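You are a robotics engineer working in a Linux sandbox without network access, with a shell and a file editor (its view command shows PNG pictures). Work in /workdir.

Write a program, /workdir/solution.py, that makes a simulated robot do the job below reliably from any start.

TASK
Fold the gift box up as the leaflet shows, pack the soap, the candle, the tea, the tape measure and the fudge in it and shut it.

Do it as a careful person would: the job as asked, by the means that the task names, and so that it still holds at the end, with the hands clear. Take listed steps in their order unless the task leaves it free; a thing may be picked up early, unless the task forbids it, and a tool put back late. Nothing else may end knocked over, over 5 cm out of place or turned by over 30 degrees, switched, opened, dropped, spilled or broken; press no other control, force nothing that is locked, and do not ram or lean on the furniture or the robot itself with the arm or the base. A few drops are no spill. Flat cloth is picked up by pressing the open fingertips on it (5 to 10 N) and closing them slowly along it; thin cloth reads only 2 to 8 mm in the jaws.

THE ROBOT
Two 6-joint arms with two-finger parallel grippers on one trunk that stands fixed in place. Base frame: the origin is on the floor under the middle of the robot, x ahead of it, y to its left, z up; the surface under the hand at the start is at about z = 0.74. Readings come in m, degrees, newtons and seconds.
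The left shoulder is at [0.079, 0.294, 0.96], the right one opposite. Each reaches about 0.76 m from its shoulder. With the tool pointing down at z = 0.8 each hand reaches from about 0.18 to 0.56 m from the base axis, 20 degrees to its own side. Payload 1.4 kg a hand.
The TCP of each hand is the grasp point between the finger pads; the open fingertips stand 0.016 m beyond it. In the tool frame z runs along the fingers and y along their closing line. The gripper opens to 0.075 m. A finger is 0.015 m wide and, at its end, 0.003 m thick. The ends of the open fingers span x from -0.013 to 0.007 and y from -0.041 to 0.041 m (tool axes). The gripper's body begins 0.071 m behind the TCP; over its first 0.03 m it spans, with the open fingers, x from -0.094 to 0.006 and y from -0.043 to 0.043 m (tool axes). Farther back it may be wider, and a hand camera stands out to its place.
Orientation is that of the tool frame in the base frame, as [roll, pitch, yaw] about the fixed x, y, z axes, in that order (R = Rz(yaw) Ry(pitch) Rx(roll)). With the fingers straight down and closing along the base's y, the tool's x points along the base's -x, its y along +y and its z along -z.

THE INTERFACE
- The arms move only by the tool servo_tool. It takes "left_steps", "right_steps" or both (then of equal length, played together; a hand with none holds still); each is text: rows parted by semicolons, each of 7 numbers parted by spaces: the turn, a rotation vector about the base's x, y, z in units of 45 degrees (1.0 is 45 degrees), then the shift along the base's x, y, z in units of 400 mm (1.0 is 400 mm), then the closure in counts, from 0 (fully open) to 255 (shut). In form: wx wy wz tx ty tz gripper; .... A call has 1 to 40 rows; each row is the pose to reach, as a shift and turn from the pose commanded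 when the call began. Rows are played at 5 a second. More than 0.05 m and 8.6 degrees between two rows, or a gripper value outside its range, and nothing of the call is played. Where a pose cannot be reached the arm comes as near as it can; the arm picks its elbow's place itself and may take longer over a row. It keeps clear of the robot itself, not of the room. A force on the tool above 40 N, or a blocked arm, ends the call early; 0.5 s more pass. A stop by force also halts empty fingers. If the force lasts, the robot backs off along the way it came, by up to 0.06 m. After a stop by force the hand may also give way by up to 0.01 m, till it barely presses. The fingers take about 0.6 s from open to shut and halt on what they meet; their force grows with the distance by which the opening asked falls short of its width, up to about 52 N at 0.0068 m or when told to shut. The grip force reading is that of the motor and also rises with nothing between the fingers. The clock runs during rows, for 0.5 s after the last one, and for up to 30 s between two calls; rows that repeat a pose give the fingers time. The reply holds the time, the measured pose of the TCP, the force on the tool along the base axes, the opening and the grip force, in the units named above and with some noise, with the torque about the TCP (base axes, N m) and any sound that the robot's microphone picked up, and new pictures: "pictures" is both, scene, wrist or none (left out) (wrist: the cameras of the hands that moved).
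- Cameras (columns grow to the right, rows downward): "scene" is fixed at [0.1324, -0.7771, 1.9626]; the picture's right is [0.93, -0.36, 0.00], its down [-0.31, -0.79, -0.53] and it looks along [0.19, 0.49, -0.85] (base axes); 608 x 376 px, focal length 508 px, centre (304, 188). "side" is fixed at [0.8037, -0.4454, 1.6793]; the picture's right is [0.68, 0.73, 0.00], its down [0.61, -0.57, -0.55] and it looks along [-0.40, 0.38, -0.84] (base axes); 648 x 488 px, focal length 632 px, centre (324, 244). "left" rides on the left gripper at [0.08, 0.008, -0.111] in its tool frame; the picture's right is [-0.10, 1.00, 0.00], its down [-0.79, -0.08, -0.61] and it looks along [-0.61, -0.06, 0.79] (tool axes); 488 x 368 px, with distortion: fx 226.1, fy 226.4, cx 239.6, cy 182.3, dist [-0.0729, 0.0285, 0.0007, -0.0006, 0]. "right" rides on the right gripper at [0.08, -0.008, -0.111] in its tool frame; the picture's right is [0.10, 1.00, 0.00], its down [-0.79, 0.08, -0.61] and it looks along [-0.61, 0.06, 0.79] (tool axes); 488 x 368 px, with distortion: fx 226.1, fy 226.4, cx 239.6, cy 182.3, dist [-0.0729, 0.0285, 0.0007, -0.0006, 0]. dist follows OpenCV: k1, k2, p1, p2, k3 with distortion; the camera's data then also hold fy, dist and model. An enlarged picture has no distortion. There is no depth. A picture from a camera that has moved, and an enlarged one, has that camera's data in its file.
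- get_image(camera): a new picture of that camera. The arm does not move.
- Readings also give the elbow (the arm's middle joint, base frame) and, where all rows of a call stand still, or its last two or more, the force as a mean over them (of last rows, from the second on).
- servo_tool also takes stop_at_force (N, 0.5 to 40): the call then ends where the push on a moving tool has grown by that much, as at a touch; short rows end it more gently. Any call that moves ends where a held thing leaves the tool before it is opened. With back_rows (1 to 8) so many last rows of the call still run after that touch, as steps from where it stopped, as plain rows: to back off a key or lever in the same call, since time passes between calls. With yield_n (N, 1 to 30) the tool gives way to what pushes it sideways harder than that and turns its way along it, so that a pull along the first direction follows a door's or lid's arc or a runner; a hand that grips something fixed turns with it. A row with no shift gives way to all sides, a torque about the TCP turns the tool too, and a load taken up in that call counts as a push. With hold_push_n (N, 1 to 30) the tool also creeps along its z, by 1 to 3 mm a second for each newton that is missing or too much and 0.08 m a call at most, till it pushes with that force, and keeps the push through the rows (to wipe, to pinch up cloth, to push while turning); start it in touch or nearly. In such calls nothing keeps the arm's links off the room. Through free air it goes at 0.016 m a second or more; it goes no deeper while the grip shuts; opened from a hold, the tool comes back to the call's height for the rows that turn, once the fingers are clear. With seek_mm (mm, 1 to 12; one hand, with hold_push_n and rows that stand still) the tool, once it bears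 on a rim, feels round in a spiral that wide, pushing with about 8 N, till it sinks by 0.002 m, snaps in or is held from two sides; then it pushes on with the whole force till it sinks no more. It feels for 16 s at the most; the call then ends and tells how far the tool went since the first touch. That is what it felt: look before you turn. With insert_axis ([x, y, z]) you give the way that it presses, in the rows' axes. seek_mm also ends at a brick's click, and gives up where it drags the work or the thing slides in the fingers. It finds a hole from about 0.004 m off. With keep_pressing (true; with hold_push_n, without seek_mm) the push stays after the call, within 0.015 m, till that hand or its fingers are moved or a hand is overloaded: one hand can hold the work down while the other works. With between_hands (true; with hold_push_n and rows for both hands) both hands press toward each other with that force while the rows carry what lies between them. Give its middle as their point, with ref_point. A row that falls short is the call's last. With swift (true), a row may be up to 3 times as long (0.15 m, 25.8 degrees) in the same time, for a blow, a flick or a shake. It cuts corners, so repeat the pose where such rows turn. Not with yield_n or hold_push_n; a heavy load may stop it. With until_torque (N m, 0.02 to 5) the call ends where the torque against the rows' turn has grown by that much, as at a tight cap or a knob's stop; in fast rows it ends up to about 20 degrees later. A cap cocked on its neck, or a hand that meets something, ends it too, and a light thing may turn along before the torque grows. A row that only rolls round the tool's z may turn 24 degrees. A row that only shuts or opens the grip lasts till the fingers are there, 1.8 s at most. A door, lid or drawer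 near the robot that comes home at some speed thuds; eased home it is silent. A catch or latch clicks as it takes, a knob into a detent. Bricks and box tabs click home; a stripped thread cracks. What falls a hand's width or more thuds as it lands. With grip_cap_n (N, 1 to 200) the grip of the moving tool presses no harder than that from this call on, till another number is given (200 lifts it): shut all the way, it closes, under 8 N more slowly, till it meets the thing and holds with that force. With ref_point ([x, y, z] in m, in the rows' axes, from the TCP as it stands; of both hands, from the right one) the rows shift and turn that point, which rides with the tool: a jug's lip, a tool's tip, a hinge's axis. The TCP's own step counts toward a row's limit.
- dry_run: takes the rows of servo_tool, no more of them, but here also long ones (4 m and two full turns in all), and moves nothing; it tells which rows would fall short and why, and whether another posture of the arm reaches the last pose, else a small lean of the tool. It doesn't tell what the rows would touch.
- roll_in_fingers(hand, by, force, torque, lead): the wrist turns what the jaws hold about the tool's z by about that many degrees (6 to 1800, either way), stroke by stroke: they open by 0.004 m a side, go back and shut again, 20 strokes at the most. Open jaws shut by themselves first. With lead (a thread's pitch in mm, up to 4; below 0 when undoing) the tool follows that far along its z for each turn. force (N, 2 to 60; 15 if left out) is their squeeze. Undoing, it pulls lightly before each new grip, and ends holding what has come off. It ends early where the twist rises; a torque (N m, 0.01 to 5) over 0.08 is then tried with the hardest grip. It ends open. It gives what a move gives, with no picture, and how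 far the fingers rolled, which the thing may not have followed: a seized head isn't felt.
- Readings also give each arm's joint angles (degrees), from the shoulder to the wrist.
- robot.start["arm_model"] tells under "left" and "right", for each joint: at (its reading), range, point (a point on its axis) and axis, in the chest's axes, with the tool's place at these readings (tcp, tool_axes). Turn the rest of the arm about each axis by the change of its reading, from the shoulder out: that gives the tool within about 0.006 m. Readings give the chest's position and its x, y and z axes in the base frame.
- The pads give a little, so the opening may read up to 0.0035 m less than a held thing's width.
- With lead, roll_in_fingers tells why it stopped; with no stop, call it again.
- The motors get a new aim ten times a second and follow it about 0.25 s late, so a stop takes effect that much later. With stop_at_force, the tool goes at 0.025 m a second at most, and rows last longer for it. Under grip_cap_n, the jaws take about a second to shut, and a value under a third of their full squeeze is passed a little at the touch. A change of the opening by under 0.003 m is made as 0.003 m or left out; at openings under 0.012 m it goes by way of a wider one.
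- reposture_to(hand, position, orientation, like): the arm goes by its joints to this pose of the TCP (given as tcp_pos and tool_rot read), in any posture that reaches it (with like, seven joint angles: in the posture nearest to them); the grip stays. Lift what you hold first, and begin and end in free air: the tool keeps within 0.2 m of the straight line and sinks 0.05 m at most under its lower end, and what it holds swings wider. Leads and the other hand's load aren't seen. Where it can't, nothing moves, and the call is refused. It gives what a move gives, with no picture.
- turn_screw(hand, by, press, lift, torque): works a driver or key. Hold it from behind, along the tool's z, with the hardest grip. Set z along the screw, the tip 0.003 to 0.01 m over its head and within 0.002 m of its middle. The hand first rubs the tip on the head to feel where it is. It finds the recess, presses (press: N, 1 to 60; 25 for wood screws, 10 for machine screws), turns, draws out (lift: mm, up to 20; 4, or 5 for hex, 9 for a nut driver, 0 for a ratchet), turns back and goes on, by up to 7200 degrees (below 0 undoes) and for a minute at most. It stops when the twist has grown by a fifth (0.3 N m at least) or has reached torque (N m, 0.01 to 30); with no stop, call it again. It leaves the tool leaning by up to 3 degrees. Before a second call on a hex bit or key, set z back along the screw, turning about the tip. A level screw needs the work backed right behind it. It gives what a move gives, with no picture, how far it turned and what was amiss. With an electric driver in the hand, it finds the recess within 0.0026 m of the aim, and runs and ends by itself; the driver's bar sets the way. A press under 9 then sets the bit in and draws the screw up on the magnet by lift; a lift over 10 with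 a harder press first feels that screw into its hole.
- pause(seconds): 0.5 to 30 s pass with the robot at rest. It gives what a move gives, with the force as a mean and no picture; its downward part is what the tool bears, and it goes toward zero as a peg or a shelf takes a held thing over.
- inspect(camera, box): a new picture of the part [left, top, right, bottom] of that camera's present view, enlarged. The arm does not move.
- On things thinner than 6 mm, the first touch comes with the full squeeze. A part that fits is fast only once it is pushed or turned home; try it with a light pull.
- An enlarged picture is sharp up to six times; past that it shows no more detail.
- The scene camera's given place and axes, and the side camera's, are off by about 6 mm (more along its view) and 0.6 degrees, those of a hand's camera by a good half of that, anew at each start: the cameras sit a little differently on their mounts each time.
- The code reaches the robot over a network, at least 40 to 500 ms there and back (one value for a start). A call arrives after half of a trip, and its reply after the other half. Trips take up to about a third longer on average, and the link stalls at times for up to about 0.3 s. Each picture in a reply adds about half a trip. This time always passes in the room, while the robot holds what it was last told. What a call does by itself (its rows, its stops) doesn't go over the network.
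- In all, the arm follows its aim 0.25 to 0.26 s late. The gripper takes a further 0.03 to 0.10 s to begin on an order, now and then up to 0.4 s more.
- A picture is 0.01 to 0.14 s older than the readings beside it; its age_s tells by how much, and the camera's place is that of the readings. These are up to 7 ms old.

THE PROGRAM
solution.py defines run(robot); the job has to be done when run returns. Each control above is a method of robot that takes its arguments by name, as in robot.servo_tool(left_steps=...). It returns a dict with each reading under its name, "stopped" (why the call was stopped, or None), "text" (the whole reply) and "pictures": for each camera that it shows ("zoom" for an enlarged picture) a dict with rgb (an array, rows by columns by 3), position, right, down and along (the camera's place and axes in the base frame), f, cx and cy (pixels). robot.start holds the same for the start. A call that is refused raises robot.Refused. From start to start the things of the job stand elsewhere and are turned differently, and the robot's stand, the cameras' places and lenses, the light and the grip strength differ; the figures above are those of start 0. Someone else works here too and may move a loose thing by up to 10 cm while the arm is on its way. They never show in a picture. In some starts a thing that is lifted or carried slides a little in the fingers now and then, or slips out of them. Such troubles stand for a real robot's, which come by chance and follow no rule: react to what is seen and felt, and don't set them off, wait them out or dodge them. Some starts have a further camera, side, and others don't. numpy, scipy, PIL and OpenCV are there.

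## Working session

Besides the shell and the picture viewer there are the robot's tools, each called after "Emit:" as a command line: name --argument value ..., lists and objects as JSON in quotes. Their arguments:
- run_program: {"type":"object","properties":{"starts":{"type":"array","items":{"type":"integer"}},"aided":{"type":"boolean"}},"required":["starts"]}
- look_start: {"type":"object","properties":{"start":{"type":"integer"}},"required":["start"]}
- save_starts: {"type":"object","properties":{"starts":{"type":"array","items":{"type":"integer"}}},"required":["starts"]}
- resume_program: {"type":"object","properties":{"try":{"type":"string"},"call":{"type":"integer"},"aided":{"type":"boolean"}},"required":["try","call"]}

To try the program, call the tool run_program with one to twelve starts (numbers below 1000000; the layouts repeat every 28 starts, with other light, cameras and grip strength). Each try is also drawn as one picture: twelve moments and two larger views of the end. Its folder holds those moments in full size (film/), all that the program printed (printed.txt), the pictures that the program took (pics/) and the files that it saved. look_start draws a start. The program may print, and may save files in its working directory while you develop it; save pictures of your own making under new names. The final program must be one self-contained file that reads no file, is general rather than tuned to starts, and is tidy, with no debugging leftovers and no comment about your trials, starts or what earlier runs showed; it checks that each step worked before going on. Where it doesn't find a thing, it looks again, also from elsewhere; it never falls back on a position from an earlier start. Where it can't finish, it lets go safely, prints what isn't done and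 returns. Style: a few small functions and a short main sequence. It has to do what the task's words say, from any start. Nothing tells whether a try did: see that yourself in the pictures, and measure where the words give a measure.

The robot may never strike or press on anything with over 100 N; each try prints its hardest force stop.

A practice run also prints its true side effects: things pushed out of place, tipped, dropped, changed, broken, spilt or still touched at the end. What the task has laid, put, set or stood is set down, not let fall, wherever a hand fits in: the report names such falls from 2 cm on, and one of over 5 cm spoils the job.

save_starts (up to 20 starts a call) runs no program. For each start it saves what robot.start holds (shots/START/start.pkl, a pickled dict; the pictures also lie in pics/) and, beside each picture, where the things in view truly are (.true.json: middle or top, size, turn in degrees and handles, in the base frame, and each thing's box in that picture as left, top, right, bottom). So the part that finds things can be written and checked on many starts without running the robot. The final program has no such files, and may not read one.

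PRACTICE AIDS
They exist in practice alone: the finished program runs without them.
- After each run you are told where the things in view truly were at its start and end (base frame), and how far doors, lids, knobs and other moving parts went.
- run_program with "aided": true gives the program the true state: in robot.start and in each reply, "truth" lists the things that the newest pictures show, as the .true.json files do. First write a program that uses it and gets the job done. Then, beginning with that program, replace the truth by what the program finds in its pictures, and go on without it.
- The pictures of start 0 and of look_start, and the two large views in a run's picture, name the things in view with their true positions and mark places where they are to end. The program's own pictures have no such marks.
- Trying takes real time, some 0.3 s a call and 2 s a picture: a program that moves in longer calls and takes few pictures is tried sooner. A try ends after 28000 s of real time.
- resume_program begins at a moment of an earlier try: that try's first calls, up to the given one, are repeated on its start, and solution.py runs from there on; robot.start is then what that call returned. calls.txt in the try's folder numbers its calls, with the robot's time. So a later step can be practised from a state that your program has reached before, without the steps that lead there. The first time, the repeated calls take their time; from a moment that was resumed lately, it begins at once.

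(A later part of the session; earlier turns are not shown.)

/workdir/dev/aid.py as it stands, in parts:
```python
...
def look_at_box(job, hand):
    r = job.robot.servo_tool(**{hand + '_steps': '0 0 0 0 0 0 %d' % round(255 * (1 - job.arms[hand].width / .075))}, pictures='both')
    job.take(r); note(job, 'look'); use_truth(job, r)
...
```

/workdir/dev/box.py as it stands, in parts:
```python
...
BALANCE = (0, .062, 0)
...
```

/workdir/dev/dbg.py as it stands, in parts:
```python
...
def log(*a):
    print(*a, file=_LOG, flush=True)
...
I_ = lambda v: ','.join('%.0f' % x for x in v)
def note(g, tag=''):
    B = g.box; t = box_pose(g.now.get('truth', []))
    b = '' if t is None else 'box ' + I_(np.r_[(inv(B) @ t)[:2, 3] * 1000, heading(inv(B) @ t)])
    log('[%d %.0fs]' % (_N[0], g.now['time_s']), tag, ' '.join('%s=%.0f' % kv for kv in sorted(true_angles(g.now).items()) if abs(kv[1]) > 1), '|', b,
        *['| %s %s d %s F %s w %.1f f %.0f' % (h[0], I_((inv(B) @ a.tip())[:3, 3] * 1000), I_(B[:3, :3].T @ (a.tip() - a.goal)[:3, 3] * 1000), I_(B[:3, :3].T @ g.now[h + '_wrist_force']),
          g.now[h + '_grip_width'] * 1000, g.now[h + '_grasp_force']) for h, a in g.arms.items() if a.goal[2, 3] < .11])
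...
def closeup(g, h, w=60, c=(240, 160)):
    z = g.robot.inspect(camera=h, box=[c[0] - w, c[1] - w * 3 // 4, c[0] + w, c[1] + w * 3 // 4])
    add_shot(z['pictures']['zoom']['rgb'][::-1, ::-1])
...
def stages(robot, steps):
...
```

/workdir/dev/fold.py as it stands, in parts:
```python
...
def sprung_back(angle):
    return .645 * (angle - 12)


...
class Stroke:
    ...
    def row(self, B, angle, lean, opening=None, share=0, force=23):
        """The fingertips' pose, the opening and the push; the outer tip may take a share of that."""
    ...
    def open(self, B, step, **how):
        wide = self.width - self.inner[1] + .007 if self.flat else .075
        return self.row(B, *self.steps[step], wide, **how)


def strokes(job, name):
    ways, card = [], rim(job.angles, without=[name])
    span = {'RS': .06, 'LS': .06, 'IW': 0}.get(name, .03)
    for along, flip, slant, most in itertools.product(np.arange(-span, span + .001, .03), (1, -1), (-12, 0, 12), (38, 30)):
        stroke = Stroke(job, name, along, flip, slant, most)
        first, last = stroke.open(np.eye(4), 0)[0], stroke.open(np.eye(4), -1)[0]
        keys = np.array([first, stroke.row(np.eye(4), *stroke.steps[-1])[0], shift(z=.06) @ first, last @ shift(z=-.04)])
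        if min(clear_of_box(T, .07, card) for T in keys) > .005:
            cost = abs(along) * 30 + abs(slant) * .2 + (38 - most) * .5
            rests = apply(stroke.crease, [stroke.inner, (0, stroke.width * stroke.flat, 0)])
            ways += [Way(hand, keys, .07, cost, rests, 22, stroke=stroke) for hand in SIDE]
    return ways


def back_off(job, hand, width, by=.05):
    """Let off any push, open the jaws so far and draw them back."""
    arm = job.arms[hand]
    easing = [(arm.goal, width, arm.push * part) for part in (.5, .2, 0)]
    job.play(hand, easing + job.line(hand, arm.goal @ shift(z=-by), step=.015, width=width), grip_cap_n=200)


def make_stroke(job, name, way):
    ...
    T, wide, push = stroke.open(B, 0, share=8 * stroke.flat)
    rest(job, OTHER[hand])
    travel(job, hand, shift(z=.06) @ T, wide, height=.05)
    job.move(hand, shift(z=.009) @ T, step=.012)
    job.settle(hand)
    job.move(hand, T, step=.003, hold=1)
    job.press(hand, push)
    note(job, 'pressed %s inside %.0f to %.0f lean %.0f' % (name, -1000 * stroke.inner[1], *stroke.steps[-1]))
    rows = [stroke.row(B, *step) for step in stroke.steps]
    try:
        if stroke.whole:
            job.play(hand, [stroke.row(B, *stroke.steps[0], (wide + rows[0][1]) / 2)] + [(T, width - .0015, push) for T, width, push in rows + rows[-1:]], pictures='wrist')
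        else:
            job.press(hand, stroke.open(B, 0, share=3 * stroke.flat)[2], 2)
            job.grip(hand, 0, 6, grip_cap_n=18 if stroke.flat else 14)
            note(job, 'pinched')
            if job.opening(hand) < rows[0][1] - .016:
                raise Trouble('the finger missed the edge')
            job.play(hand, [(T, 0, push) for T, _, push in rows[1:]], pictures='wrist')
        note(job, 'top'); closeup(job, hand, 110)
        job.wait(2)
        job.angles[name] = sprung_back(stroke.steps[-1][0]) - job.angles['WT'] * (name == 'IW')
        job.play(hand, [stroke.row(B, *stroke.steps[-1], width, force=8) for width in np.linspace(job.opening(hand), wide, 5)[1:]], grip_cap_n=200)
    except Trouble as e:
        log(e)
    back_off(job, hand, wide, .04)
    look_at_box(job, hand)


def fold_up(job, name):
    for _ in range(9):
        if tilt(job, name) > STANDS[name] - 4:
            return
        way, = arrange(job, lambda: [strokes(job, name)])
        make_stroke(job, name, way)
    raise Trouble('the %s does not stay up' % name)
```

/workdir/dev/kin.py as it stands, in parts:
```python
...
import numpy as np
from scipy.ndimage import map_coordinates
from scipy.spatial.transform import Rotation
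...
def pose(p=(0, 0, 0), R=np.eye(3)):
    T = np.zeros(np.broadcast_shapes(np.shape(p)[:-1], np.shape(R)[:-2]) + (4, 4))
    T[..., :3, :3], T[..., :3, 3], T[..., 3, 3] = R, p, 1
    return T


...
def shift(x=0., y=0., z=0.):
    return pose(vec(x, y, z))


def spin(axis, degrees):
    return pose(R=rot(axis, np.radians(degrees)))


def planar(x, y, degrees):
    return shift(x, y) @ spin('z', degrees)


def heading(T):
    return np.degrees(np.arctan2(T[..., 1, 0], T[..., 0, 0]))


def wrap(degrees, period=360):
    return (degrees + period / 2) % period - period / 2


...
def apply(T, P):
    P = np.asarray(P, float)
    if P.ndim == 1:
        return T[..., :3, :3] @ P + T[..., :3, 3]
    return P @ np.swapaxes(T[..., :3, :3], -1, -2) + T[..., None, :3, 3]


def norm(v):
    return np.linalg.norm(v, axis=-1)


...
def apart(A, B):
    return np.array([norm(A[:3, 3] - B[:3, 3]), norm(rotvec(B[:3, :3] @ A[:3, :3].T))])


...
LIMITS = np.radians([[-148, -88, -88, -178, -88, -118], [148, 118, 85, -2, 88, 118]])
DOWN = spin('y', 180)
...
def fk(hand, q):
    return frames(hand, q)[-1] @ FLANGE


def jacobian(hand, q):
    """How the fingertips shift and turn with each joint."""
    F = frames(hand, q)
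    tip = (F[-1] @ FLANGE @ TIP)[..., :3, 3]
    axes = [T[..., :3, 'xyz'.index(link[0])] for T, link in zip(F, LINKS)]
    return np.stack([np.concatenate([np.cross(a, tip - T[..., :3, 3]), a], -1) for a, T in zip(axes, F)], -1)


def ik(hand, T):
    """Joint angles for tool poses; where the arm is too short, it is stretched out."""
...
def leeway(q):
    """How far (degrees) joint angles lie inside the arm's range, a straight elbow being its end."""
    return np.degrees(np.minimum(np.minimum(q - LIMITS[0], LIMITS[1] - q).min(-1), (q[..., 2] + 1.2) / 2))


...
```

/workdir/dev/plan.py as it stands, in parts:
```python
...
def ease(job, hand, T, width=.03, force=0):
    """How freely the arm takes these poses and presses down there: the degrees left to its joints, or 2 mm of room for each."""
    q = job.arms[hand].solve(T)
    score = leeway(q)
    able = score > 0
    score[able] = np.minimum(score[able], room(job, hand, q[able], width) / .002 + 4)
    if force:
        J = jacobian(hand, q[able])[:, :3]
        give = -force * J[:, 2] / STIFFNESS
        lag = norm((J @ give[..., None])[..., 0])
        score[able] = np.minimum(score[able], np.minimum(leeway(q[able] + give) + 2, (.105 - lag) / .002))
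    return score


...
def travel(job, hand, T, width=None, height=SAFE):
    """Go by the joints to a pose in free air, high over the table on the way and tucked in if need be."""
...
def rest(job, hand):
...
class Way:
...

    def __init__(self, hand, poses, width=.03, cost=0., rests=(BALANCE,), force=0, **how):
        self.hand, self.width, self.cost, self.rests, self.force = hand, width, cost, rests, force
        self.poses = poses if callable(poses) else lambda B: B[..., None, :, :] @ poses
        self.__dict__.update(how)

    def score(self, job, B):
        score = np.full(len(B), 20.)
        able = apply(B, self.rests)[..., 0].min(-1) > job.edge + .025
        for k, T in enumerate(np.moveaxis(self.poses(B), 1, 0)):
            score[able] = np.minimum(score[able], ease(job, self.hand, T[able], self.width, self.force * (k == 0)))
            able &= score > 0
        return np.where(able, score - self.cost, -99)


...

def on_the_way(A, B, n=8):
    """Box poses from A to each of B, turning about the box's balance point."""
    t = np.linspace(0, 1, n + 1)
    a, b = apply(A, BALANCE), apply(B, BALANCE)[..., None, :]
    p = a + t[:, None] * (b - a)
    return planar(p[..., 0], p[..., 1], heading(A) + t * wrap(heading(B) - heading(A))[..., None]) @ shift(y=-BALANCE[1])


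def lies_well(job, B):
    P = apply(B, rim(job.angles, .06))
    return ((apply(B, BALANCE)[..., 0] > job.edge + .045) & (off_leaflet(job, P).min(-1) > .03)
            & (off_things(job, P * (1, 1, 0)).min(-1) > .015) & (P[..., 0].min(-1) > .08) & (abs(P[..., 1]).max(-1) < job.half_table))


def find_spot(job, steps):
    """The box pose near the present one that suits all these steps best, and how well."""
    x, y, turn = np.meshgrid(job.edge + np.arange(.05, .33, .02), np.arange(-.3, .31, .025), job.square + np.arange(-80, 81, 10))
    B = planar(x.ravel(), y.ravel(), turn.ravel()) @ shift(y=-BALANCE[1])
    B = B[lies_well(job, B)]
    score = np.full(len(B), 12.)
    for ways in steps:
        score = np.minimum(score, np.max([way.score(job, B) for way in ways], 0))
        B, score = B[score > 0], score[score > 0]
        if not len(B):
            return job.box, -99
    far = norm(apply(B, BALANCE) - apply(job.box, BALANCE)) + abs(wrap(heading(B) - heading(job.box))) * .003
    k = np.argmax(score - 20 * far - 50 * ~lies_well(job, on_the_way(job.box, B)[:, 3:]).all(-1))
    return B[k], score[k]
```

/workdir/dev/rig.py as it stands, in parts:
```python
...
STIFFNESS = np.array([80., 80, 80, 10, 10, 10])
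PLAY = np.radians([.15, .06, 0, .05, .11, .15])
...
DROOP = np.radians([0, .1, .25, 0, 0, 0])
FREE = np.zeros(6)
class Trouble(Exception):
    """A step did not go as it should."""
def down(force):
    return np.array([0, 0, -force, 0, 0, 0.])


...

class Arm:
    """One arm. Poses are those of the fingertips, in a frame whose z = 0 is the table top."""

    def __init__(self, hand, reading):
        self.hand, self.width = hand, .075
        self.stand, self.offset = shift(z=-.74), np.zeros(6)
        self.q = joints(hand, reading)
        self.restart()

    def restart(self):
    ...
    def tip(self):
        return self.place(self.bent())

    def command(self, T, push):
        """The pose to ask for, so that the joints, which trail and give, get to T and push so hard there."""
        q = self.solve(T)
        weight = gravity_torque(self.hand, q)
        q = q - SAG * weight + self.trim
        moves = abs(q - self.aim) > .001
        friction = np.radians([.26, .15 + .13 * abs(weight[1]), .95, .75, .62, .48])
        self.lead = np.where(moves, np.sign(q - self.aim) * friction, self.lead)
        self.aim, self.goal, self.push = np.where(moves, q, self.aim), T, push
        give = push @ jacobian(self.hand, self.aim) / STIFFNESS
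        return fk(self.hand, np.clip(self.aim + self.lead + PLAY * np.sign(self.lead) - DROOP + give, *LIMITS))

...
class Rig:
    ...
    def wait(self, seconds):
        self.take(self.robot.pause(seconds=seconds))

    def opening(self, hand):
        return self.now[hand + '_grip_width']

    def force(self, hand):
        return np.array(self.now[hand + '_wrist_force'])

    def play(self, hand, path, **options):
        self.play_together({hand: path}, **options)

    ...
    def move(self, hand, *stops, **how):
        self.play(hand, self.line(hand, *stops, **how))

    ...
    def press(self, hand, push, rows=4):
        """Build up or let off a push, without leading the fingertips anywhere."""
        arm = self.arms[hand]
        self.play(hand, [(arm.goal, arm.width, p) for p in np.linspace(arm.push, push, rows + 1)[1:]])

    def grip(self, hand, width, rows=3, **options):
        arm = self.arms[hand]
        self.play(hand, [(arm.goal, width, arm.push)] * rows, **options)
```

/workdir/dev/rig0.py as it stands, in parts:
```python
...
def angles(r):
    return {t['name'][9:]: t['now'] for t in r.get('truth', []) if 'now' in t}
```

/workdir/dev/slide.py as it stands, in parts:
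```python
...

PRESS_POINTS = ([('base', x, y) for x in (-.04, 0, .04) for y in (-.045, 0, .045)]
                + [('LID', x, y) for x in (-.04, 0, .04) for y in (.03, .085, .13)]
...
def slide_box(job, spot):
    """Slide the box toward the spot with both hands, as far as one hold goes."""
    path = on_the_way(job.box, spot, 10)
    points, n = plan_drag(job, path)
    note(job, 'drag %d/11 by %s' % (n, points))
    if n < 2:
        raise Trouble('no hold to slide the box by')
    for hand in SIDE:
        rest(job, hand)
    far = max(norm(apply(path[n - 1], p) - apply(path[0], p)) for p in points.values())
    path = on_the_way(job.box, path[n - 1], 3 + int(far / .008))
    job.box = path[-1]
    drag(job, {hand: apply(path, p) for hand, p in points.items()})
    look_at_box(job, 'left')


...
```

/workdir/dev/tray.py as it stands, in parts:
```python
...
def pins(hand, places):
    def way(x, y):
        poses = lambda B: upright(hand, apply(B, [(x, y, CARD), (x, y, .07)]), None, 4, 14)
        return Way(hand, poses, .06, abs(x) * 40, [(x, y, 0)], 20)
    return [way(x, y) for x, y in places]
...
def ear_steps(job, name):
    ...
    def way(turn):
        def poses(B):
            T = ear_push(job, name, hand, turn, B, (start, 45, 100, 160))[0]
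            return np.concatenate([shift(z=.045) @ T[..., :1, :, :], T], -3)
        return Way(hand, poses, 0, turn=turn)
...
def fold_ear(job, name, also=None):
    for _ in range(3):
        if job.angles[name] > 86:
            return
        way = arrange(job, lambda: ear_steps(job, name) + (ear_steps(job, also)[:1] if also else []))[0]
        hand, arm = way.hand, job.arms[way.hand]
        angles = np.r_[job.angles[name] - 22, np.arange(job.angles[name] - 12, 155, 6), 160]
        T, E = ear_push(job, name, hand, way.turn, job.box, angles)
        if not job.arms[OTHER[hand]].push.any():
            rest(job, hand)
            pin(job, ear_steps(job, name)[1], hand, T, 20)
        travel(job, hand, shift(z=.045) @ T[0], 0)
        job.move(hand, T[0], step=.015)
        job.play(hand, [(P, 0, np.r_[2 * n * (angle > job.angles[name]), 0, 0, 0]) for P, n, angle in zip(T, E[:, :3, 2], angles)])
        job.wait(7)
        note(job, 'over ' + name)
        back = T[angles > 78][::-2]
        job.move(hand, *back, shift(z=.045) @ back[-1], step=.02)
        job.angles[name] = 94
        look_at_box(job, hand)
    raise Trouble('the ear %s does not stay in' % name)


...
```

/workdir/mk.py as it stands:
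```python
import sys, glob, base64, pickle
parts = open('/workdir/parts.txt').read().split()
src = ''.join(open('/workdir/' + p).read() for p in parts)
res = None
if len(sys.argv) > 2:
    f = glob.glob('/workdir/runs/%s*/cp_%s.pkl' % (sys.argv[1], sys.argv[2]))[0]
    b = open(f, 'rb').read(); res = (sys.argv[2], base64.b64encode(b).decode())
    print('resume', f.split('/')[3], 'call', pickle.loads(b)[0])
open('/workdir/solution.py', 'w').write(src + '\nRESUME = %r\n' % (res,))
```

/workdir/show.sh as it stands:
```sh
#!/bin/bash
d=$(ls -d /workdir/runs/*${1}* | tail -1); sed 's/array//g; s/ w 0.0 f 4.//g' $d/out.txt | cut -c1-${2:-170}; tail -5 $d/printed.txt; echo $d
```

```bash
cd /workdir; ./show.sh 039 200 | head -70; ./show.sh 036 200 | head -60
```

```text
[49 116s] spot [0.404 0.008] -160 score 12.0 (here -0.3)  | box 0,0,-0 | l -132,-543,68 d 2,-1,2 F 1,0,-2 w 74.9 f 0
[49 116s] drag 11/11 by {'left': ([-0.04 , -0.045,  0.003]), 'right': ([-0.04  ,  0.2707,  0.003 ])}  | box 0,0,-0 | l -132,-543,68 d 2,-1,2 F 1,0,-2 w 74.9 f 0
[56 143s] look  | box -11,3,-8 | l -39,-44,76 d 1,1,3 F 0,-1,-0 w 0.0 f 37 | r -40,272,78 d 0,1,5 F 0,0,-1
[62 156s] pressed LS inside 12 to 48 lean 36  | box 0,0,-0 | l -107,-60,-4 d 1,0,-5 F 1,-1,24 w 68.2 f 0
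[64 164s] pinched  | box -2,-1,-0 | l -108,-62,-4 d 1,-2,-5 F -0,0,25 w 61.4 f 15
  NOTE 65 stopped in row 11 (left hand): the arm was blocked (hand on something outside); the commanded pose is now the measured one
stopped in row 11 (left hand): the arm was blocked (hand on something outside); the commanded pose is now the measured one
[67 171s] look LS=9 | box 7,-0,2 | l -65,-73,38 d -1,-3,-3 F -2,1,-2 w 68.5 f 0
[73 182s] pressed LS inside 20 to 62 lean 38 LS=9 | box 1,-0,-0 | l -102,-61,-3 d 2,-1,-6 F -0,2,26 w 74.9 f 0
[75 189s] pinched LS=9 | box 1,-0,-0 | l -101,-62,-3 d 4,-2,-6 F 0,1,26 w 71.0 f 12
[76 193s] top LS=42 | box 14,4,2 | l -85,-62,11 d 5,-2,-13 F -3,2,16 w 45.4 f 5
[81 201s] look LS=23 | box 16,4,2 | l -72,-61,57 d -0,-1,-2 F -1,2,-1 w 74.6 f 0
[87 211s] pressed LS inside 23 to 78 lean 37 LS=21 | box 1,-0,0 | l -97,-63,-2 d 5,-3,-5 F -0,1,26 w 74.2 f 0
[89 219s] pinched LS=22 | box 1,-0,0 | l -96,-62,-2 d 5,-2,-5 F 0,0,26 w 72.6 f 14
[90 222s] top LS=67 | box 8,2,1 | l -83,-65,11 d 3,-5,-11 F -6,1,17 w 48.0 f 7
[95 230s] look LS=30 | box 20,6,3 | l -67,-61,58 d 3,-1,-2 F -1,2,-1 w 74.9 f 0
[101 240s] pressed LS inside 26 to 79 lean 30 LS=30 | box 0,0,-0 | l -98,-61,-1 d 0,-1,-4 F -0,1,24 w 74.6 f 0
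[103 247s] pinched LS=31 | box 0,0,-0 | l -96,-62,-2 d 3,-2,-5 F -1,1,26 w 68.5 f 13
[104 251s] top LS=63 | box 14,3,2 | l -85,-61,10 d -1,-1,-9 F -4,2,16 w 39.4 f 14
[109 258s] look LS=33 | box 24,5,4 | l -73,-60,58 d 1,-0,0 F 1,2,-1 w 74.6 f 0
[115 268s] pressed LS inside 27 to 84 lean 30 LS=33 | box 0,0,0 | l -92,-66,-2 d 5,-6,-5 F -1,2,26 w 74.6 f 0
[117 275s] pinched LS=33 | box 0,0,0 | l -92,-66,-1 d 5,-6,-4 F -1,1,27 w 73.9 f 12
[118 279s] top LS=108 | box -1,0,0 | l -70,-66,7 d 12,-6,-10 F -1,2,18 w 34.9 f 0
[123 286s] look LS=64 | box 18,6,3 | l -71,-62,59 d 2,-2,1 F 0,1,-1 w 74.9 f 0
[129 295s] pressed LS inside 46 to 152 lean 30 LS=64 | box 0,0,-0 | l -77,-30,-2 d 1,0,-5 F -1,0,25 w 74.9 f 0
[130 304s] top LBE=-17 LFE=-17 LS=143 | box 0,0,-0 | l -53,-29,4 d -1,1,-7 F -1,-0,24 w 24.6 f 5
[135 312s] look LBE=-4 LFE=-4 LS=83 | box 8,2,1 | l -53,-30,59 d 0,0,1 F -0,-1,-2 w 74.9 f 0
[141 321s] pressed LS inside 52 to 152 lean 30 LBE=-4 LFE=-4 LS=83 | box 0,0,0 | l -71,-31,-1 d 1,-1,-4 F -0,2,23 w 74.9 f 0
[142 329s] top LBE=-23 LFE=-23 LS=145 | box -0,-1,0 | l -47,-31,6 d 0,-1,-6 F -3,1,23 w 29.8 f 5
[147 337s] look LBE=-8 LFE=-8 LS=86 | box 8,0,1 | l -45,-30,62 d 2,0,4 F -0,-0,-1 w 74.9 f 0
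[153 346s] pressed LS inside 52 to 152 lean 30 LBE=-8 LFE=-8 LS=86 | box 0,0,-0 | l -67,-8,-2 d 5,-8,-5 F -0,-0,28 w 74.9 f 0
[154 354s] top LBE=-35 LFE=-35 LS=149 | box -1,0,-0 | l -44,-8,5 d 3,-8,-7 F -1,1,26 w 28.5 f 5
[159 362s] look LBE=-16 LFE=-16 LS=88 | box 2,1,-0 | l -49,-6,57 d -2,-6,-1 F -0,-1,-2 w 74.9 f 0
CHECKPOINT LS 159
[159 362s] spot [ 0.374 -0.096] -150 score 12.0 (here -99.0) LBE=-16 LFE=-16 LS=88 | box 0,0,-0 | l -51,-8,57 d -2,-6,-1 F -0,-1,-2 w 74.9 f 0
[159 362s] drag 11/11 by {'left': ([-0.04 , -0.045,  0.003]), 'right': ([-0.04  ,  0.2707,  0.0033])} LBE=-16 LFE=-16 LS=88 | box 0,0,-0 | l -51,-8,57 d -2,-6,-1 F -0,-1,-2 w 74.9 f 0
[166 390s] look LBE=-16 LFE=-16 LS=88 | box 1,-12,-2 | l -35,-46,72 d 5,-1,-1 F 1,-1,-1 | r -41,278,76 d -1,7,3 F -0,-0,-2
[166 390s] drag 11/11 by {'left': ([-0.04 , -0.045,  0.003]), 'right': ([-0.04  ,  0.2707,  0.0033])} LBE=-16 LFE=-16 LS=88 | box 0,0,-0 | l -34,-35,72 d 5,-1,-1 F 1,-1,-1 | r -52,288,76 d -2,7,3 F -0
[174 419s] look LBE=-16 LFE=-16 LS=88 | box 1,-11,-2 | l -36,-47,73 d 4,-2,0 F 0,-0,-1 | r -42,278,77 d -2,8,4 F 2,-0,-1
[174 419s] drag 11/11 by {'left': ([-0.04 , -0.045,  0.003]), 'right': ([-0.04  ,  0.2707,  0.0033])} LBE=-16 LFE=-16 LS=88 | box 0,0,-0 | l -35,-37,73 d 4,-1,0 F 0,-0,-1 | r -53,288,77 d -3,7,4 F 2,-
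[182 447s] look LBE=-16 LFE=-16 LS=88 | box 1,-11,-2 | l -36,-45,72 d 4,0,-1 F 0,-0,-1 | r -42,277,78 d -2,7,5 F 0,-1,-0
[182 447s] drag 11/11 by {'left': ([-0.04 , -0.045,  0.003]), 'right': ([-0.04  ,  0.2707,  0.0033])} LBE=-16 LFE=-16 LS=88 | box 0,0,-0 | l -36,-35,72 d 4,0,-1 F 0,-0,-1 | r -53,287,78 d -2,7,5 F 0,-
[190 476s] look LBE=-16 LFE=-16 LS=88 | box -0,-11,-2 | l -37,-45,73 d 3,0,0 F -1,0,-1 | r -41,277,76 d -1,6,3 F 1,-2,-2
[190 476s] drag 11/11 by {'left': ([-0.04 , -0.045,  0.003]), 'right': ([-0.04  ,  0.2707,  0.0033])} LBE=-16 LFE=-16 LS=88 | box 0,0,-0 | l -35,-35,73 d 3,0,0 F -1,0,-1 | r -50,286,76 d -1,6,3 F 1,-2
[198 504s] look LBE=-16 LFE=-16 LS=88 | box -0,-11,-2 | l -35,-43,73 d 5,2,0 F 1,0,0 | r -40,277,77 d -0,6,3 F 0,0,-1
[198 504s] drag 11/11 by {'left': ([-0.04 , -0.045,  0.003]), 'right': ([-0.04  ,  0.2707,  0.0033])} LBE=-16 LFE=-16 LS=88 | box 0,0,-0 | l -34,-34,73 d 5,2,0 F 1,0,0 | r -50,286,77 d -1,6,3 F 0,0,-1
[206 533s] look LBE=-16 LFE=-16 LS=88 | box 0,-10,-2 | l -36,-48,74 d 4,-3,1 F 0,-1,-0 | r -40,275,76 d 0,4,2 F -0,-0,-2
[206 533s] drag 11/11 by {'left': ([-0.04 , -0.045,  0.003]), 'right': ([-0.04  ,  0.2707,  0.0033])} LBE=-16 LFE=-16 LS=88 | box 0,0,-0 | l -35,-40,74 d 4,-3,1 F 0,-1,-0 | r -50,283,76 d -0,4,2 F -0,
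[214 562s] look LBE=-16 LFE=-16 LS=88 | box -1,-9,-2 | l -35,-46,72 d 5,-1,-1 F 1,-1,-2 w 0.0 f 39 | r -42,277,77 d -2,6,4 F 0,-1,-1
TROUBLE found no place for the box that suits the next step
[214 562s]  LBE=-16 LFE=-16 LS=88 | box 0,0,-0 | l -33,-38,72 d 5,-1,-1 F 1,-1,-2 w 0.0 f 39 | r -51,284,77 d -2,6,4 F 0,-1,-1
/workdir/runs/039_start8
[49 116s] spot [0.446 0.111] 100 score 12.0 (here -99.0)  | box 0,0,-0 | l -132,-543,68 d 2,-1,2 F 1,0,-2 w 74.9 f 0
[49 116s] drag 11/11 by {'left': ([ 0.045 , -0.1724,  0.003 ]), 'right': ([-0.04  ,  0.1707,  0.003 ])}  | box 0,0,-0 | l -132,-543,68 d 2,-1,2 F 1,0,-2 w 74.9 f 0
[57 150s] look  | box 5,27,25 | l 47,-178,81 d 2,-5,8 F 1,-0,-0 | r -38,168,76 d 2,-3,3 F -1,0,-2
[57 150s] drag 11/11 by {'left': ([ 0.045 , -0.1724,  0.003 ]), 'right': ([-0.04  ,  0.1707,  0.003 ])}  | box 0,0,-0 | l -48,-203,81 d -0,-6,8 F 0,-1,-0 | r 20,146,76 d 0,-3,3 F -0,1,-2
[65 183s] look  | box 9,15,16 | l 48,-173,77 d 3,-1,4 F 1,1,-0 | r -39,169,75 d 1,-2,2 F 0,1,-1
[65 183s] drag 11/11 by {'left': ([ 0.045 , -0.1724,  0.0032]), 'right': ([-0.04  ,  0.1707,  0.003 ])}  | box 0,0,0 | l -15,-192,77 d 2,-2,4 F 1,1,-0 | r -4,162,75 d 0,-2,2 F 0,1,-1
[73 215s] look  | box 6,6,9 | l 48,-177,79 d 3,-5,6 F 1,0,-2 | r -43,167,75 d -3,-4,2 F -0,1,-1
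[73 215s] drag 11/11 by {'left': ([ 0.045 , -0.1724,  0.003 ]), 'right': ([-0.04  ,  0.1707,  0.003 ])}  | box 0,0,0 | l 12,-188,79 d 2,-5,6 F 1,-0,-2 | r -24,166,75 d -4,-4,2 F -0,1,-1
[81 247s] look  | box 6,4,9 | l 49,-174,79 d 4,-2,6 F -1,-1,-1 | r -41,166,76 d -1,-5,3 F 1,-0,-1
[81 247s] drag 11/11 by {'left': ([ 0.045 , -0.1724,  0.003 ]), 'right': ([-0.04  ,  0.1707,  0.003 ])}  | box 0,0,0 | l 15,-183,79 d 4,-3,6 F -1,-1,-1 | r -21,167,76 d -2,-4,3 F 1,-0,-1
[89 279s] look  | box 6,3,8 | l 47,-174,76 d 2,-2,3 F -1,-0,-0 | r -44,166,75 d -4,-5,2 F 0,0,-1
[89 279s] drag 11/11 by {'left': ([ 0.045 , -0.1724,  0.003 ]), 'right': ([-0.04  ,  0.1707,  0.003 ])}  | box 0,0,0 | l 16,-181,76 d 2,-2,3 F -1,-0,-0 | r -26,168,75 d -4,-4,2 F 1,0,-1
[97 310s] look  | box 6,2,7 | l 44,-175,77 d -1,-3,4 F 0,0,0 | r -42,165,75 d -2,-5,2 F 1,1,-1
[104 326s] pressed  | box 0,0,-0 | l 115,38,-2 d 5,8,-3 F -1,-1,26 w 66.2 f 0
[106 333s] pinched  | box 4,1,-0 | l 114,38,-2 d 4,8,-3 F 1,0,26 w 54.1 f 15
[107 337s] lifted RS=40 | box 3,1,-0 | l 104,35,15 d -0,5,-3 F 7,1,18 w 44.2 f 16
[110 342s] look RS=18 | box 2,0,-0 | l 73,37,60 d -1,-2,3 F 1,-0,-2 w 61.1 f 0
[114 355s] hold RS RS=31 | box -4,0,-0 | l 110,5,18 d -1,5,1 F 1,-0,2 w 2.2 f 48
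[116 369s] over RS RBE=-25 RFE=-25 RS=147 | box -2,-4,1 | l 55,0,19 d -7,0,3 F 1,0,3 w 2.2 f 48
[119 375s] look RBE=-11 RFE=-11 RS=87 | box 8,-8,1 | l 87,25,75 d -1,0,1 F -0,-2,-1 w 28.2 f 0
CHECKPOINT RS 119
[119 375s] spot [ 0.443 -0.004] 110 score 12.0 (here -99.0) RBE=-11 RFE=-11 RS=87 | box 0,0,0 | l 79,31,75 d -1,0,1 F -1,-2,-1 w 28.2 f 0
[119 375s] drag 9/11 by {'left': ([ 0.045 , -0.1167,  0.0031]), 'right': ([-0.04  ,  0.1707,  0.0029])} RBE=-11 RFE=-11 RS=87 | box 0,0,0 | l 79,31,75 d -1,0,1 F -1,-2,-1 w 28.2 f 0
[126 403s] look RFE=-11 RS=86 | box 17,-8,2 | l 45,-115,76 d -0,2,3 F 1,1,-2 | r -41,169,77 d -1,-2,4 F -0,0,-0
[133 418s] pressed RBE=-11 RS=86 | box 0,0,-0 | r -110,72,-4 d 0,12,-5 F -0,-2,25 w 65.9 f 0
[135 426s] pinched RBE=-11 RS=86 | box -4,1,-0 | r -110,72,-4 d 0,12,-5 F -0,-3,25 w 57.0 f 15
[136 430s] lifted LS=10 RBE=-11 RS=86 | box -4,1,-0 | r -92,68,8 d 12,8,-10 F -2,1,17 w 27.2 f 0
[139 435s] look LS=10 RBE=-11 RS=86 | box -4,1,-0 | r -77,71,60 d -2,2,3 F 0,0,-0 w 60.8 f 0
[143 446s] hold LS LS=29 RBE=-11 RS=86 | box 12,1,1 | r -112,1,23 d -1,1,6 F 0,-1,1 w 1.9 f 54
[145 460s] over LS LBE=-24 LFE=-24 LS=146 RBE=-11 RFE=-11 RS=86 | box -4,-6,-0 | r -57,-4,23 d 5,-4,6 F -1,0,4 w 1.9 f 54
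[148 467s] look LBE=-10 LFE=-10 LS=86 RBE=-11 RS=86 | box -8,-9,-1 | r -89,24,76 d -2,-1,2 F -0,-2,-1 w 27.8 f 0
CHECKPOINT LS 148
[148 467s] pin at [(-0.03, 0.116, 0)]: [-0.714  0.039] LBE=-10 LFE=-10 LS=86 RBE=-11 RS=86 | box 0,0,0 | r -82,31,76 d -2,-1,2 F -0,-2,-1 w 27.8 f 0
[156 494s] over RFE LBE=-10 LS=86 RBE=-11 RFE=170 RS=78 WT=1 | box 0,0,0 | l 74,-52,25 d 11,0,-3 F 1,1,0 | r -29,121,-1 d 1,5,-4 F 0,-1,24 w 59.5 f 0
[158 498s] look IW=1 LBE=-10 RBE=-11 RFE=101 RS=78 WT=1 | box 0,0,0 | l 47,-106,76 d -1,1,4 F -0,1,-1 | r -29,121,-1 d 1,5,-4 F 0,-3,22 w 59.5 f 0
  NOTE 159 left hand out of reach, approached as far as the arm can: row 8 (row 8: the arm would meet the other arm; short by 0.012 m and 6.0 degrees)
TROUBLE a move fell short
[159 500s]  IW=1 LBE=-10 LFE=-10 RBE=-11 RFE=101 WT=1 | box 0,0,0 | l -15,-105,87 d 122,2,17 F 2,2,0 | r -29,121,-1 d 1,5,-4 F 1,-3,24 w 59.5 f 0
/workdir/runs/036_start8
```

```bash
cd /workdir; cat > tmp/e.py <<'E'
def trial(job, hand, p, yaw, lean, way, top=34):
    arm = job.arms[hand]
    T = pose((*p, .003)) @ spin('z', way) @ spin('y', -lean) @ spin('z', yaw) @ DOWN
    log('---', hand, p, yaw, lean, way, 'ease', ease(job, hand, T[None], 0).round(1))
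    travel(job, hand, shift(z=.05) @ T, 0)
    job.move(hand, T, step=.01)
    try:
        for f in range(10, top + 1, 4):
            job.press(hand, down(f), 3)
            gap = apart(arm.sent, fk(hand, arm.q))
            log(f, 'gap %.0f mm %.1f deg' % (gap[0] * 1000, np.degrees(gap[1])), 'dq', np.degrees(ik(hand, arm.sent) - arm.q).round(0), 'F', job.force(hand), 'd', I_((arm.tip() - T)[:3, 3] * 1000))
        job.press(hand, FREE, 5)
    except Trouble as e:
        log('stopped at', f)
    job.move(hand, shift(z=.05) @ arm.goal, step=.01)
def exp(job):
    rest(job, 'right')
    trial(job, 'left', (.44, .0), 0, 30, -38)
    trial(job, 'left', (.44, .0), 0, 36, 0)
    trial(job, 'left', (.42, .04), 90, 35, -90)
    trial(job, 'left', (.36, .05), 90, -20, -40)
    trial(job, 'left', (.52, -.04), 0, 40, -36)
def run(robot):
    stages(robot, [('start', aided_start), ('clear', clear_table), ('exp', exp)])
E
python3 mk.py 028 clear
```

```text
resume 028_start8 call 49
```

Emit:
resume_program --try "runs/028_start8" --call 49 --aided true

```text
start 8: the program ran to its end; ended at 178 s after 36 calls; force stops 0; side effects: none; picture: runs/041_start8/film.png
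truly, at the start (base frame, m): gift box middle [0.424, 0.001, 0.741], turned -173.0 degrees; soap middle [0.319, 0.248, 0.75], turned 177.0 degrees; gift box inside top [0.424, -0.001, 0.743], turned -173.0 degrees; candle middle [0.412, 0.268, 0.75], turned 73.0 degrees; tea middle [0.542, 0.242, 0.75], turned -84.0 degrees; tape measure middle [0.35, -0.38, 0.749], turned 42.0 degrees; fudge middle [0.391, -0.501, 0.75], turned 57.0 degrees; gift box right lid wing middle [0.353, -0.241, 0.741], turned to 0.0 degrees (shut 90.0, open 0.0); gift box right back ear middle [0.329, -0.128, 0.741], turned to 0.0 degrees (shut 90.0, open 0.0); gift box lid middle [0.453, -0.224, 0.741], turned to 0.0 degrees (shut 90.0, open 0.0); gift box back wall middle [0.439, -0.114, 0.741], turned to -0.0 degrees (shut 90.0, open 0.0); gift box right side middle [0.313, -0.013, 0.741], turned to 0.0 degrees (shut 90.0, open 0.0); gift box lid flap middle [0.467, -0.33, 0.741], turned to 0.0 degrees (shut 90.0, open 0.0); gift box left lid wing middle [0.554, -0.214, 0.741], turned to 0.0 degrees (shut 90.0, open 0.0); gift box left back ear middle [0.549, -0.099, 0.741], turned to 0.0 degrees (shut 90.0, open 0.0); gift box left side middle [0.534, 0.016, 0.741], turned to 0.0 degrees (shut 90.0, open 0.0)
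truly, at the end (base frame, m): gift box middle [0.427, -0.005, 0.741], turned -173.0 degrees; soap middle [0.402, 0.567, 0.75], turned -150.0 degrees; gift box inside top [0.428, -0.006, 0.743], turned -173.0 degrees; candle middle [0.313, 0.562, 0.75], turned 29.0 degrees; tea middle [0.493, 0.563, 0.75], turned 31.0 degrees; tape measure middle [0.47, -0.558, 0.749], turned -31.0 degrees; fudge middle [0.391, -0.501, 0.75], turned 57.0 degrees; gift box right side middle [0.317, -0.019, 0.742], turned to 0.1 degrees (shut 90.0, open 0.0); gift box right front ear middle [0.302, 0.097, 0.742], turned to 0.0 degrees (shut 90.0, open 0.0); gift box front wall middle [0.412, 0.111, 0.742], turned to 0.1 degrees (shut 90.0, open 0.0); gift box wall top middle [0.409, 0.138, 0.742], turned to -0.0 degrees (shut 90.0, open 0.0); gift box inner wall middle [0.405, 0.166, 0.742], turned to -0.0 degrees (shut 90.0, open 0.0); gift box right back ear middle [0.332, -0.134, 0.742], turned to 0.0 degrees (shut 90.0, open 0.0); gift box back wall middle [0.443, -0.12, 0.742], turned to 0.0 degrees (shut 90.0, open 0.0); gift box left side middle [0.538, 0.01, 0.742], turned to 0.0 degrees (shut 90.0, open 0.0); gift box left front ear middle [0.522, 0.126, 0.742], turned to 0.0 degrees (shut 90.0, open 0.0)
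truly, parts that move: gift box right lid wing turns from 90 (shut) to 0 (open) degrees: 0 at the start, 0 to 0 on the way, 0 at the end; gift box right back ear turns from 90 (shut) to 0 (open) degrees: 0 at the start, 0 to 0 on the way, 0 at the end; gift box lid turns from 90 (shut) to 0 (open) degrees: 0 at the start, 0 to 0 on the way, 0 at the end; gift box back wall turns from 90 (shut) to 0 (open) degrees: -0 at the start, -0 to 0.1 on the way, 0 at the end; gift box right side turns from 90 (shut) to 0 (open) degrees: 0 at the start, 0 to 0.1 on the way, 0.1 at the end; gift box lid flap turns from 90 (shut) to 0 (open) degrees: 0 at the start, 0 to 0 on the way, 0 at the end; gift box left lid wing turns from 90 (shut) to 0 (open) degrees: 0 at the start, 0 to 0 on the way, 0 at the end; gift box left back ear turns from 90 (shut) to 0 (open) degrees: 0 at the start, 0 to 0 on the way, 0 at the end
```

```bash
cd /workdir; ./show.sh
```

```text
--- left (0.44, 0.0) 0 30 -38 ease [40.7]
10 gap 76 mm 11.8 deg dq [0. 5. 3. 4. 0. 0.] F [-0.1  0.6 15.7] d -5,-1,-2
14 gap 99 mm 15.9 deg dq [0. 6. 3. 7. 0. 0.] F [-1.7  1.8 18.6] d -6,0,-3
18 gap 120 mm 19.8 deg dq [0. 7. 4. 9. 0. 0.] F [-1.2  0.9 21.3] d -9,2,-5
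22 gap 140 mm 23.7 deg dq [ 0.  8.  5. 11.  0.  0.] F [-1.1  1.6 24.2] d -11,3,-9
  NOTE 56 stopped in row 3 (left hand): the arm was blocked (hand on something outside); the commanded pose is now the measured one
stopped at 26
--- left (0.44, 0.0) 0 36 0 ease [39.2]
10 gap 69 mm 10.8 deg dq [-0.  5.  1.  4. -1.  0.] F [-5.5  3.2 22.6] d -8,5,-3
14 gap 93 mm 14.8 deg dq [-0.  6.  3.  6. -2.  0.] F [-5.5  3.3 25.8] d -8,5,-4
18 gap 109 mm 17.9 deg dq [-0.  7.  3.  7. -3.  0.] F [-4.2  1.8 27.5] d -13,8,-10
22 gap 131 mm 22.0 deg dq [ 0.  8.  4.  9. -4.  0.] F [-4.4  2.6 32.2] d -14,8,-12
  NOTE 64 stopped in row 3 (left hand): the arm was blocked (hand on something outside); the commanded pose is now the measured one
stopped at 26
--- left (0.42, 0.04) 90 35 -90 ease [38.1]
10 gap 52 mm 9.2 deg dq [-1.  3.  3. -1.  8.  1.] F [ 0.3  3.  16.8] d -8,2,-3
14 gap 69 mm 12.4 deg dq [-1.  4.  3. -0. 10.  0.] F [-1.1  3.4 22.2] d -8,2,-4
18 gap 86 mm 15.3 deg dq [-1.  5.  4. -0. 13. -0.] F [-0.9  3.7 24.7] d -9,3,-5
22 gap 101 mm 18.2 deg dq [-1.  6.  5.  0. 15. -1.] F [-0.4  3.5 28.2] d -11,3,-8
26 gap 114 mm 21.1 deg dq [-1.  7.  5.  1. 18. -2.] F [ 0.6  2.7 30.1] d -14,5,-12
  NOTE 73 stopped in row 3 (left hand): the arm was blocked (hand on something outside); the commanded pose is now the measured one
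stopped at 30
--- left (0.36, 0.05) 90 -20 -40 ease [20.1]
10 gap 39 mm 3.9 deg dq [-0.  4.  1. -6.  4.  1.] F [ 1.1  1.3 16.8] d -7,4,-3
14 gap 49 mm 5.1 deg dq [-0.  4.  2. -8.  5.  1.] F [ 1.5 -0.6 20.4] d -7,4,-3
18 gap 60 mm 6.3 deg dq [ -0.   5.   2. -10.   5.   1.] F [ 1.4 -0.8 23.6] d -7,3,-4
22 gap 70 mm 7.4 deg dq [ -0.   6.   3. -12.   6.   2.] F [ 2.3 -0.9 28. ] d -8,4,-5
26 gap 79 mm 8.5 deg dq [ -0.   7.   3. -14.   7.   2.] F [ 0.3  0.1 31.9] d -7,5,-7
30 gap 87 mm 9.8 deg dq [ -0.   8.   4. -16.   8.   2.] F [ 1.1 -1.8 33.7] d -9,6,-10
34 gap 97 mm 10.8 deg dq [ -0.   9.   4. -18.   9.   2.] F [ 1.2 -0.9 37.5] d -10,6,-11
  NOTE 85 left hand out of reach, approached as far as the arm can: row 1 (row 1: joint 4 at its end (1 is at the shoulder); short by 0.03 m and 2.0 degrees)
TROUBLE a move fell short
[85 178s]   | box -2,6,-0 | l 85,-48,76 d 28,8,23 F -0,-1,-1
/workdir/runs/041_start8
```

```bash
cd /workdir; python3 - <<'E'
import re
def sub(f, a, b):
    s = open(f).read(); assert a in s, (f, a); open(f, 'w').write(s.replace(a, b))
sub('dev/rig.py', '''class Arm:
''', '''def giving(hand, q, push):
    """How far the joints give under a push, and what part that is of the most that the robot lets them trail."""
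    J = jacobian(hand, q)
    give = push @ J / STIFFNESS
    lag = (J @ give[..., None])[..., 0]
    return give, np.maximum(norm(lag[..., :3]) / .108, norm(lag[..., 3:]) / .31)


class Arm:
''')
sub('dev/rig.py', '''        give = push @ jacobian(self.hand, self.aim) / STIFFNESS
        return fk(self.hand, np.clip(self.aim + self.lead + PLAY * np.sign(self.lead) - DROOP + give, *LIMITS))''',
'''        give, strain = giving(self.hand, self.aim, push)
        return fk(self.hand, np.clip(self.aim + self.lead + PLAY * np.sign(self.lead) - DROOP + give / max(1, strain), *LIMITS))''')
sub('dev/plan.py', '''        J = jacobian(hand, q[able])[:, :3]
        give = -force * J[:, 2] / STIFFNESS
        lag = norm((J @ give[..., None])[..., 0])
        score[able] = np.minimum(score[able], np.minimum(leeway(q[able] + give) + 2, (.105 - lag) / .002))''',
'''        give, strain = giving(hand, q[able], down(force))
        score[able] = np.minimum(score[able], np.minimum(leeway(q[able] + give) + 2, 60 * (1.1 - strain)))''')
sub('dev/plan.py', "rests=(BALANCE,), force=0, **how):\n        self.hand, self.width, self.cost, self.rests, self.force = hand, width, cost, rests, force",
 "rests=(BALANCE,), forces=(), **how):\n        self.hand, self.width, self.cost, self.rests, self.forces = hand, width, cost, rests, forces")
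sub('dev/plan.py', '''        for k, T in enumerate(np.moveaxis(self.poses(B), 1, 0)):
            score[able] = np.minimum(score[able], ease(job, self.hand, T[able], self.width, self.force * (k == 0)))''',
'''        for T, force in itertools.zip_longest(np.moveaxis(self.poses(B), 1, 0), self.forces):
            score[able] = np.minimum(score[able], ease(job, self.hand, T[able], self.width, force))''')
sub('dev/tray.py', "[(x, y, 0)], 20)", "[(x, y, 0)], [18])")
sub('dev/fold.py', "cost, rests, 22, stroke", "cost, rests, [21, 15], stroke")
s = open('dev/plan.py').read()
s = s[:s.index('def find_spot')] + '''def find_spot(job, steps):
    """The box pose near the present one that suits all these steps best, as do the poses round it, and how well."""
    x, y, turn = np.meshgrid(job.edge + np.arange(.04, .33, .015), np.arange(-.3, .31, .02), job.square + np.arange(-80, 81, 8))
    B = planar(x.ravel(), y.ravel(), turn.ravel()) @ shift(y=-BALANCE[1])
    score = np.where(lies_well(job, B), 12., -99)
    for ways in steps:
        left = score > 0
        score[left] = np.minimum(score[left], np.max([way.score(job, B[left]) for way in ways], 0))
    around = minimum_filter(score.clip(-3).reshape(x.shape), footprint=generate_binary_structure(3, 1)).ravel()
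    score = np.where(score > 0, (score + around) / 2, -99)
    far = norm(apply(B, BALANCE) - apply(job.box, BALANCE)) + abs(wrap(heading(B) - heading(job.box))) * .003
    top = np.argsort(20 * far - score)[:200]
    k = top[np.argmax((score - 20 * far)[top] - 50 * ~lies_well(job, on_the_way(job.box, B[top])[:, 3:]).all(-1))]
    return B[k], score[k]
'''
open('dev/plan.py', 'w').write(s)
sub('dev/kin.py', 'import map_coordinates', 'import generate_binary_structure, map_coordinates, minimum_filter')
sub('dev/plan.py', '''def on_the_way(A, B, n=8):
    """Box poses from A to each of B, turning about the box's balance point."""
    t = np.linspace(0, 1, n + 1)''', '''def on_the_way(A, B, n=8, part=1):
    """Box poses from A to each of B, turning about the box's balance point."""
    t = np.linspace(0, part, n + 1)''')
sub('dev/slide.py', '''    path = on_the_way(job.box, path[n - 1], 3 + int(far / .008))
    job.box = path[-1]
''', '''    path, job.box = on_the_way(job.box, path[n - 1], 3 + int(far / .008), 1 + SLACK / (far + .003)), path[n - 1]
''')
sub('dev/slide.py', "PRESS_POINTS = (", "SLACK = .012\nPRESS_POINTS = (")
s = open('dev/fold.py').read()
a, b = s.index("    rows = [stroke.row(B, *step) for step in stroke.steps]\n    try"), s.index("def fold_up")
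s = s[:a] + '''    rows = [stroke.row(B, *step) for step in stroke.steps]
    try:
        if stroke.whole:
            job.play(hand, [stroke.row(B, *stroke.steps[0], (wide + rows[0][1]) / 2)])
            tight = .0015
        else:
            job.press(hand, stroke.open(B, 0, share=3 * stroke.flat)[2], 2)
            job.grip(hand, 0, 6, grip_cap_n=17 if stroke.flat else 11)
            tight = rows[0][1] - job.opening(hand) + .0035
            note(job, 'pinched %.1f' % (1000 * tight))
            if tight > .016:
                raise Trouble('the finger missed the edge')
        job.play(hand, [(T, width - tight, push) for T, width, push in rows + rows[-1:]], pictures='wrist')
        note(job, 'top'); closeup(job, hand, 110)
        rests = sprung_back(stroke.steps[-1][0])
        job.angles[name] = rests - job.angles['WT'] * (name == 'IW')
        back = [stroke.row(B, *step) for step in stroke.steps[::-3] if step[0] > rests]
        job.play(hand, [(T, width - tight + .002, push * part) for (T, width, push), part in zip(back, np.linspace(1, .2, len(back)))])
    except Trouble as e:
        log(e)
    back_off(job, hand, min(.075, job.opening(hand) + .014), .04)
    look_at_box(job, hand)


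''' + s[b:]
s = s.replace('''    easing = [(arm.goal, width, arm.push * part) for part in (.5, .2, 0)]''', '''    easing = [(arm.goal, arm.width, arm.push * part) for part in (.5, .2, 0)] + [(arm.goal, width, FREE)] * 2''')
s = s.replace("STANDS[name] - 4:", "STANDS[name] - 7:")
open('dev/fold.py', 'w').write(s)
sub('dev/tray.py', "np.arange(job.angles[name] - 12, 155, 6), 160]", "np.arange(job.angles[name] - 12, 140, 6), 144]")
sub('dev/tray.py', "(start, 45, 100, 160)", "(start, 45, 100, 144)")
sub('dev/tray.py', "np.r_[2 * n * (angle", "np.r_[n * (angle")
sub('dev/tray.py', "job.wait(7)", "job.wait(1)")
sub('dev/tray.py', "job.angles[name] > 86", "job.angles[name] > 80")
E
cat > tmp/e.py <<'E'
def run(robot):
    stages(robot, [('start', aided_start), ('clear', clear_table), ('LS', lambda j: fold_up(j,'LS')), ('RS', lambda j: fold_up(j,'RS')), ('ears', fold_ears)])
E
python3 mk.py 028 clear; cat dev/fake.py
```

```text
resume 028_start8 call 49
"""Kinematic stand-in for dry checks: python3 dev/fake.py START"""
import sys, pickle, json, glob, os, runpy, numpy as np
sys.path.insert(0, '/workdir/dev')
from kin import *
class Fake:
    class Refused(Exception): pass
    def __init__(self, n):
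        self.start = pickle.load(open('/workdir/shots/%d/start.pkl' % n, 'rb'))
        tr = {t['name']: t for f in glob.glob('/workdir/shots/%d/pics/*.true.json' % n) for t in json.load(open(f))['things']}
        self.now = dict(self.start); self.start['truth'] = list(tr.values())
        self.T = {h: fk(h, joints(h, self.start)) for h in SIDE}; self.calls = 0
    def servo_tool(self, **k):
        self.calls += 1
        r = dict(self.now, stopped=None, text='')
        for h in SIDE:
            if h + '_steps' in k:
                rows = np.array([x.split() for x in k[h + '_steps'].split(';')], float)
                for x in rows:
                    T = pose(self.T[h][:3, 3] + .4 * x[3:6], Rotation.from_rotvec(x[:3] * np.pi / 4).as_matrix() @ self.T[h][:3, :3])
                    if leeway(ik(h, T)) < .01: print('call', self.calls, h, 'leeway', round(leeway(ik(h, T)), 1), T[:3, 3].round(3), np.degrees(ik(h, T)).round())
                self.T[h] = T; q = np.degrees(ik(h, T)); s = SIDE[h]
                r[h + '_joint angles'] = [-s * q[0], q[1], 0, q[2] + 90, q[3] + 90, s * q[4] + 90, s * q[5]]
                r[h + '_grip_width'] = max(.05 if k.get("grip_cap_n", 99) < 25 else .003, .075 * (1 - rows[-1, 6] / 255)); r['time_s'] += .2 * len(rows) + .8
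        self.now = r
        return r
    def inspect(self, **k): return {'pictures': {'zoom': self.start['pictures']['left']}}
    def dry_run(self, **k): return {'text': 'every row is in reach'}
    def get_image(self, camera): return {'pictures': {camera: self.start['pictures'][camera]}}
    def pause(self, seconds): self.now['time_s'] += seconds; return dict(self.now)
if __name__ == '__main__':
    os.makedirs('/tmp/fk', exist_ok=True); os.chdir('/tmp/fk')
    f = Fake(int(sys.argv[1]))
    runpy.run_path('/workdir/solution.py')['run'](f)
    print('ok', f.calls)
```

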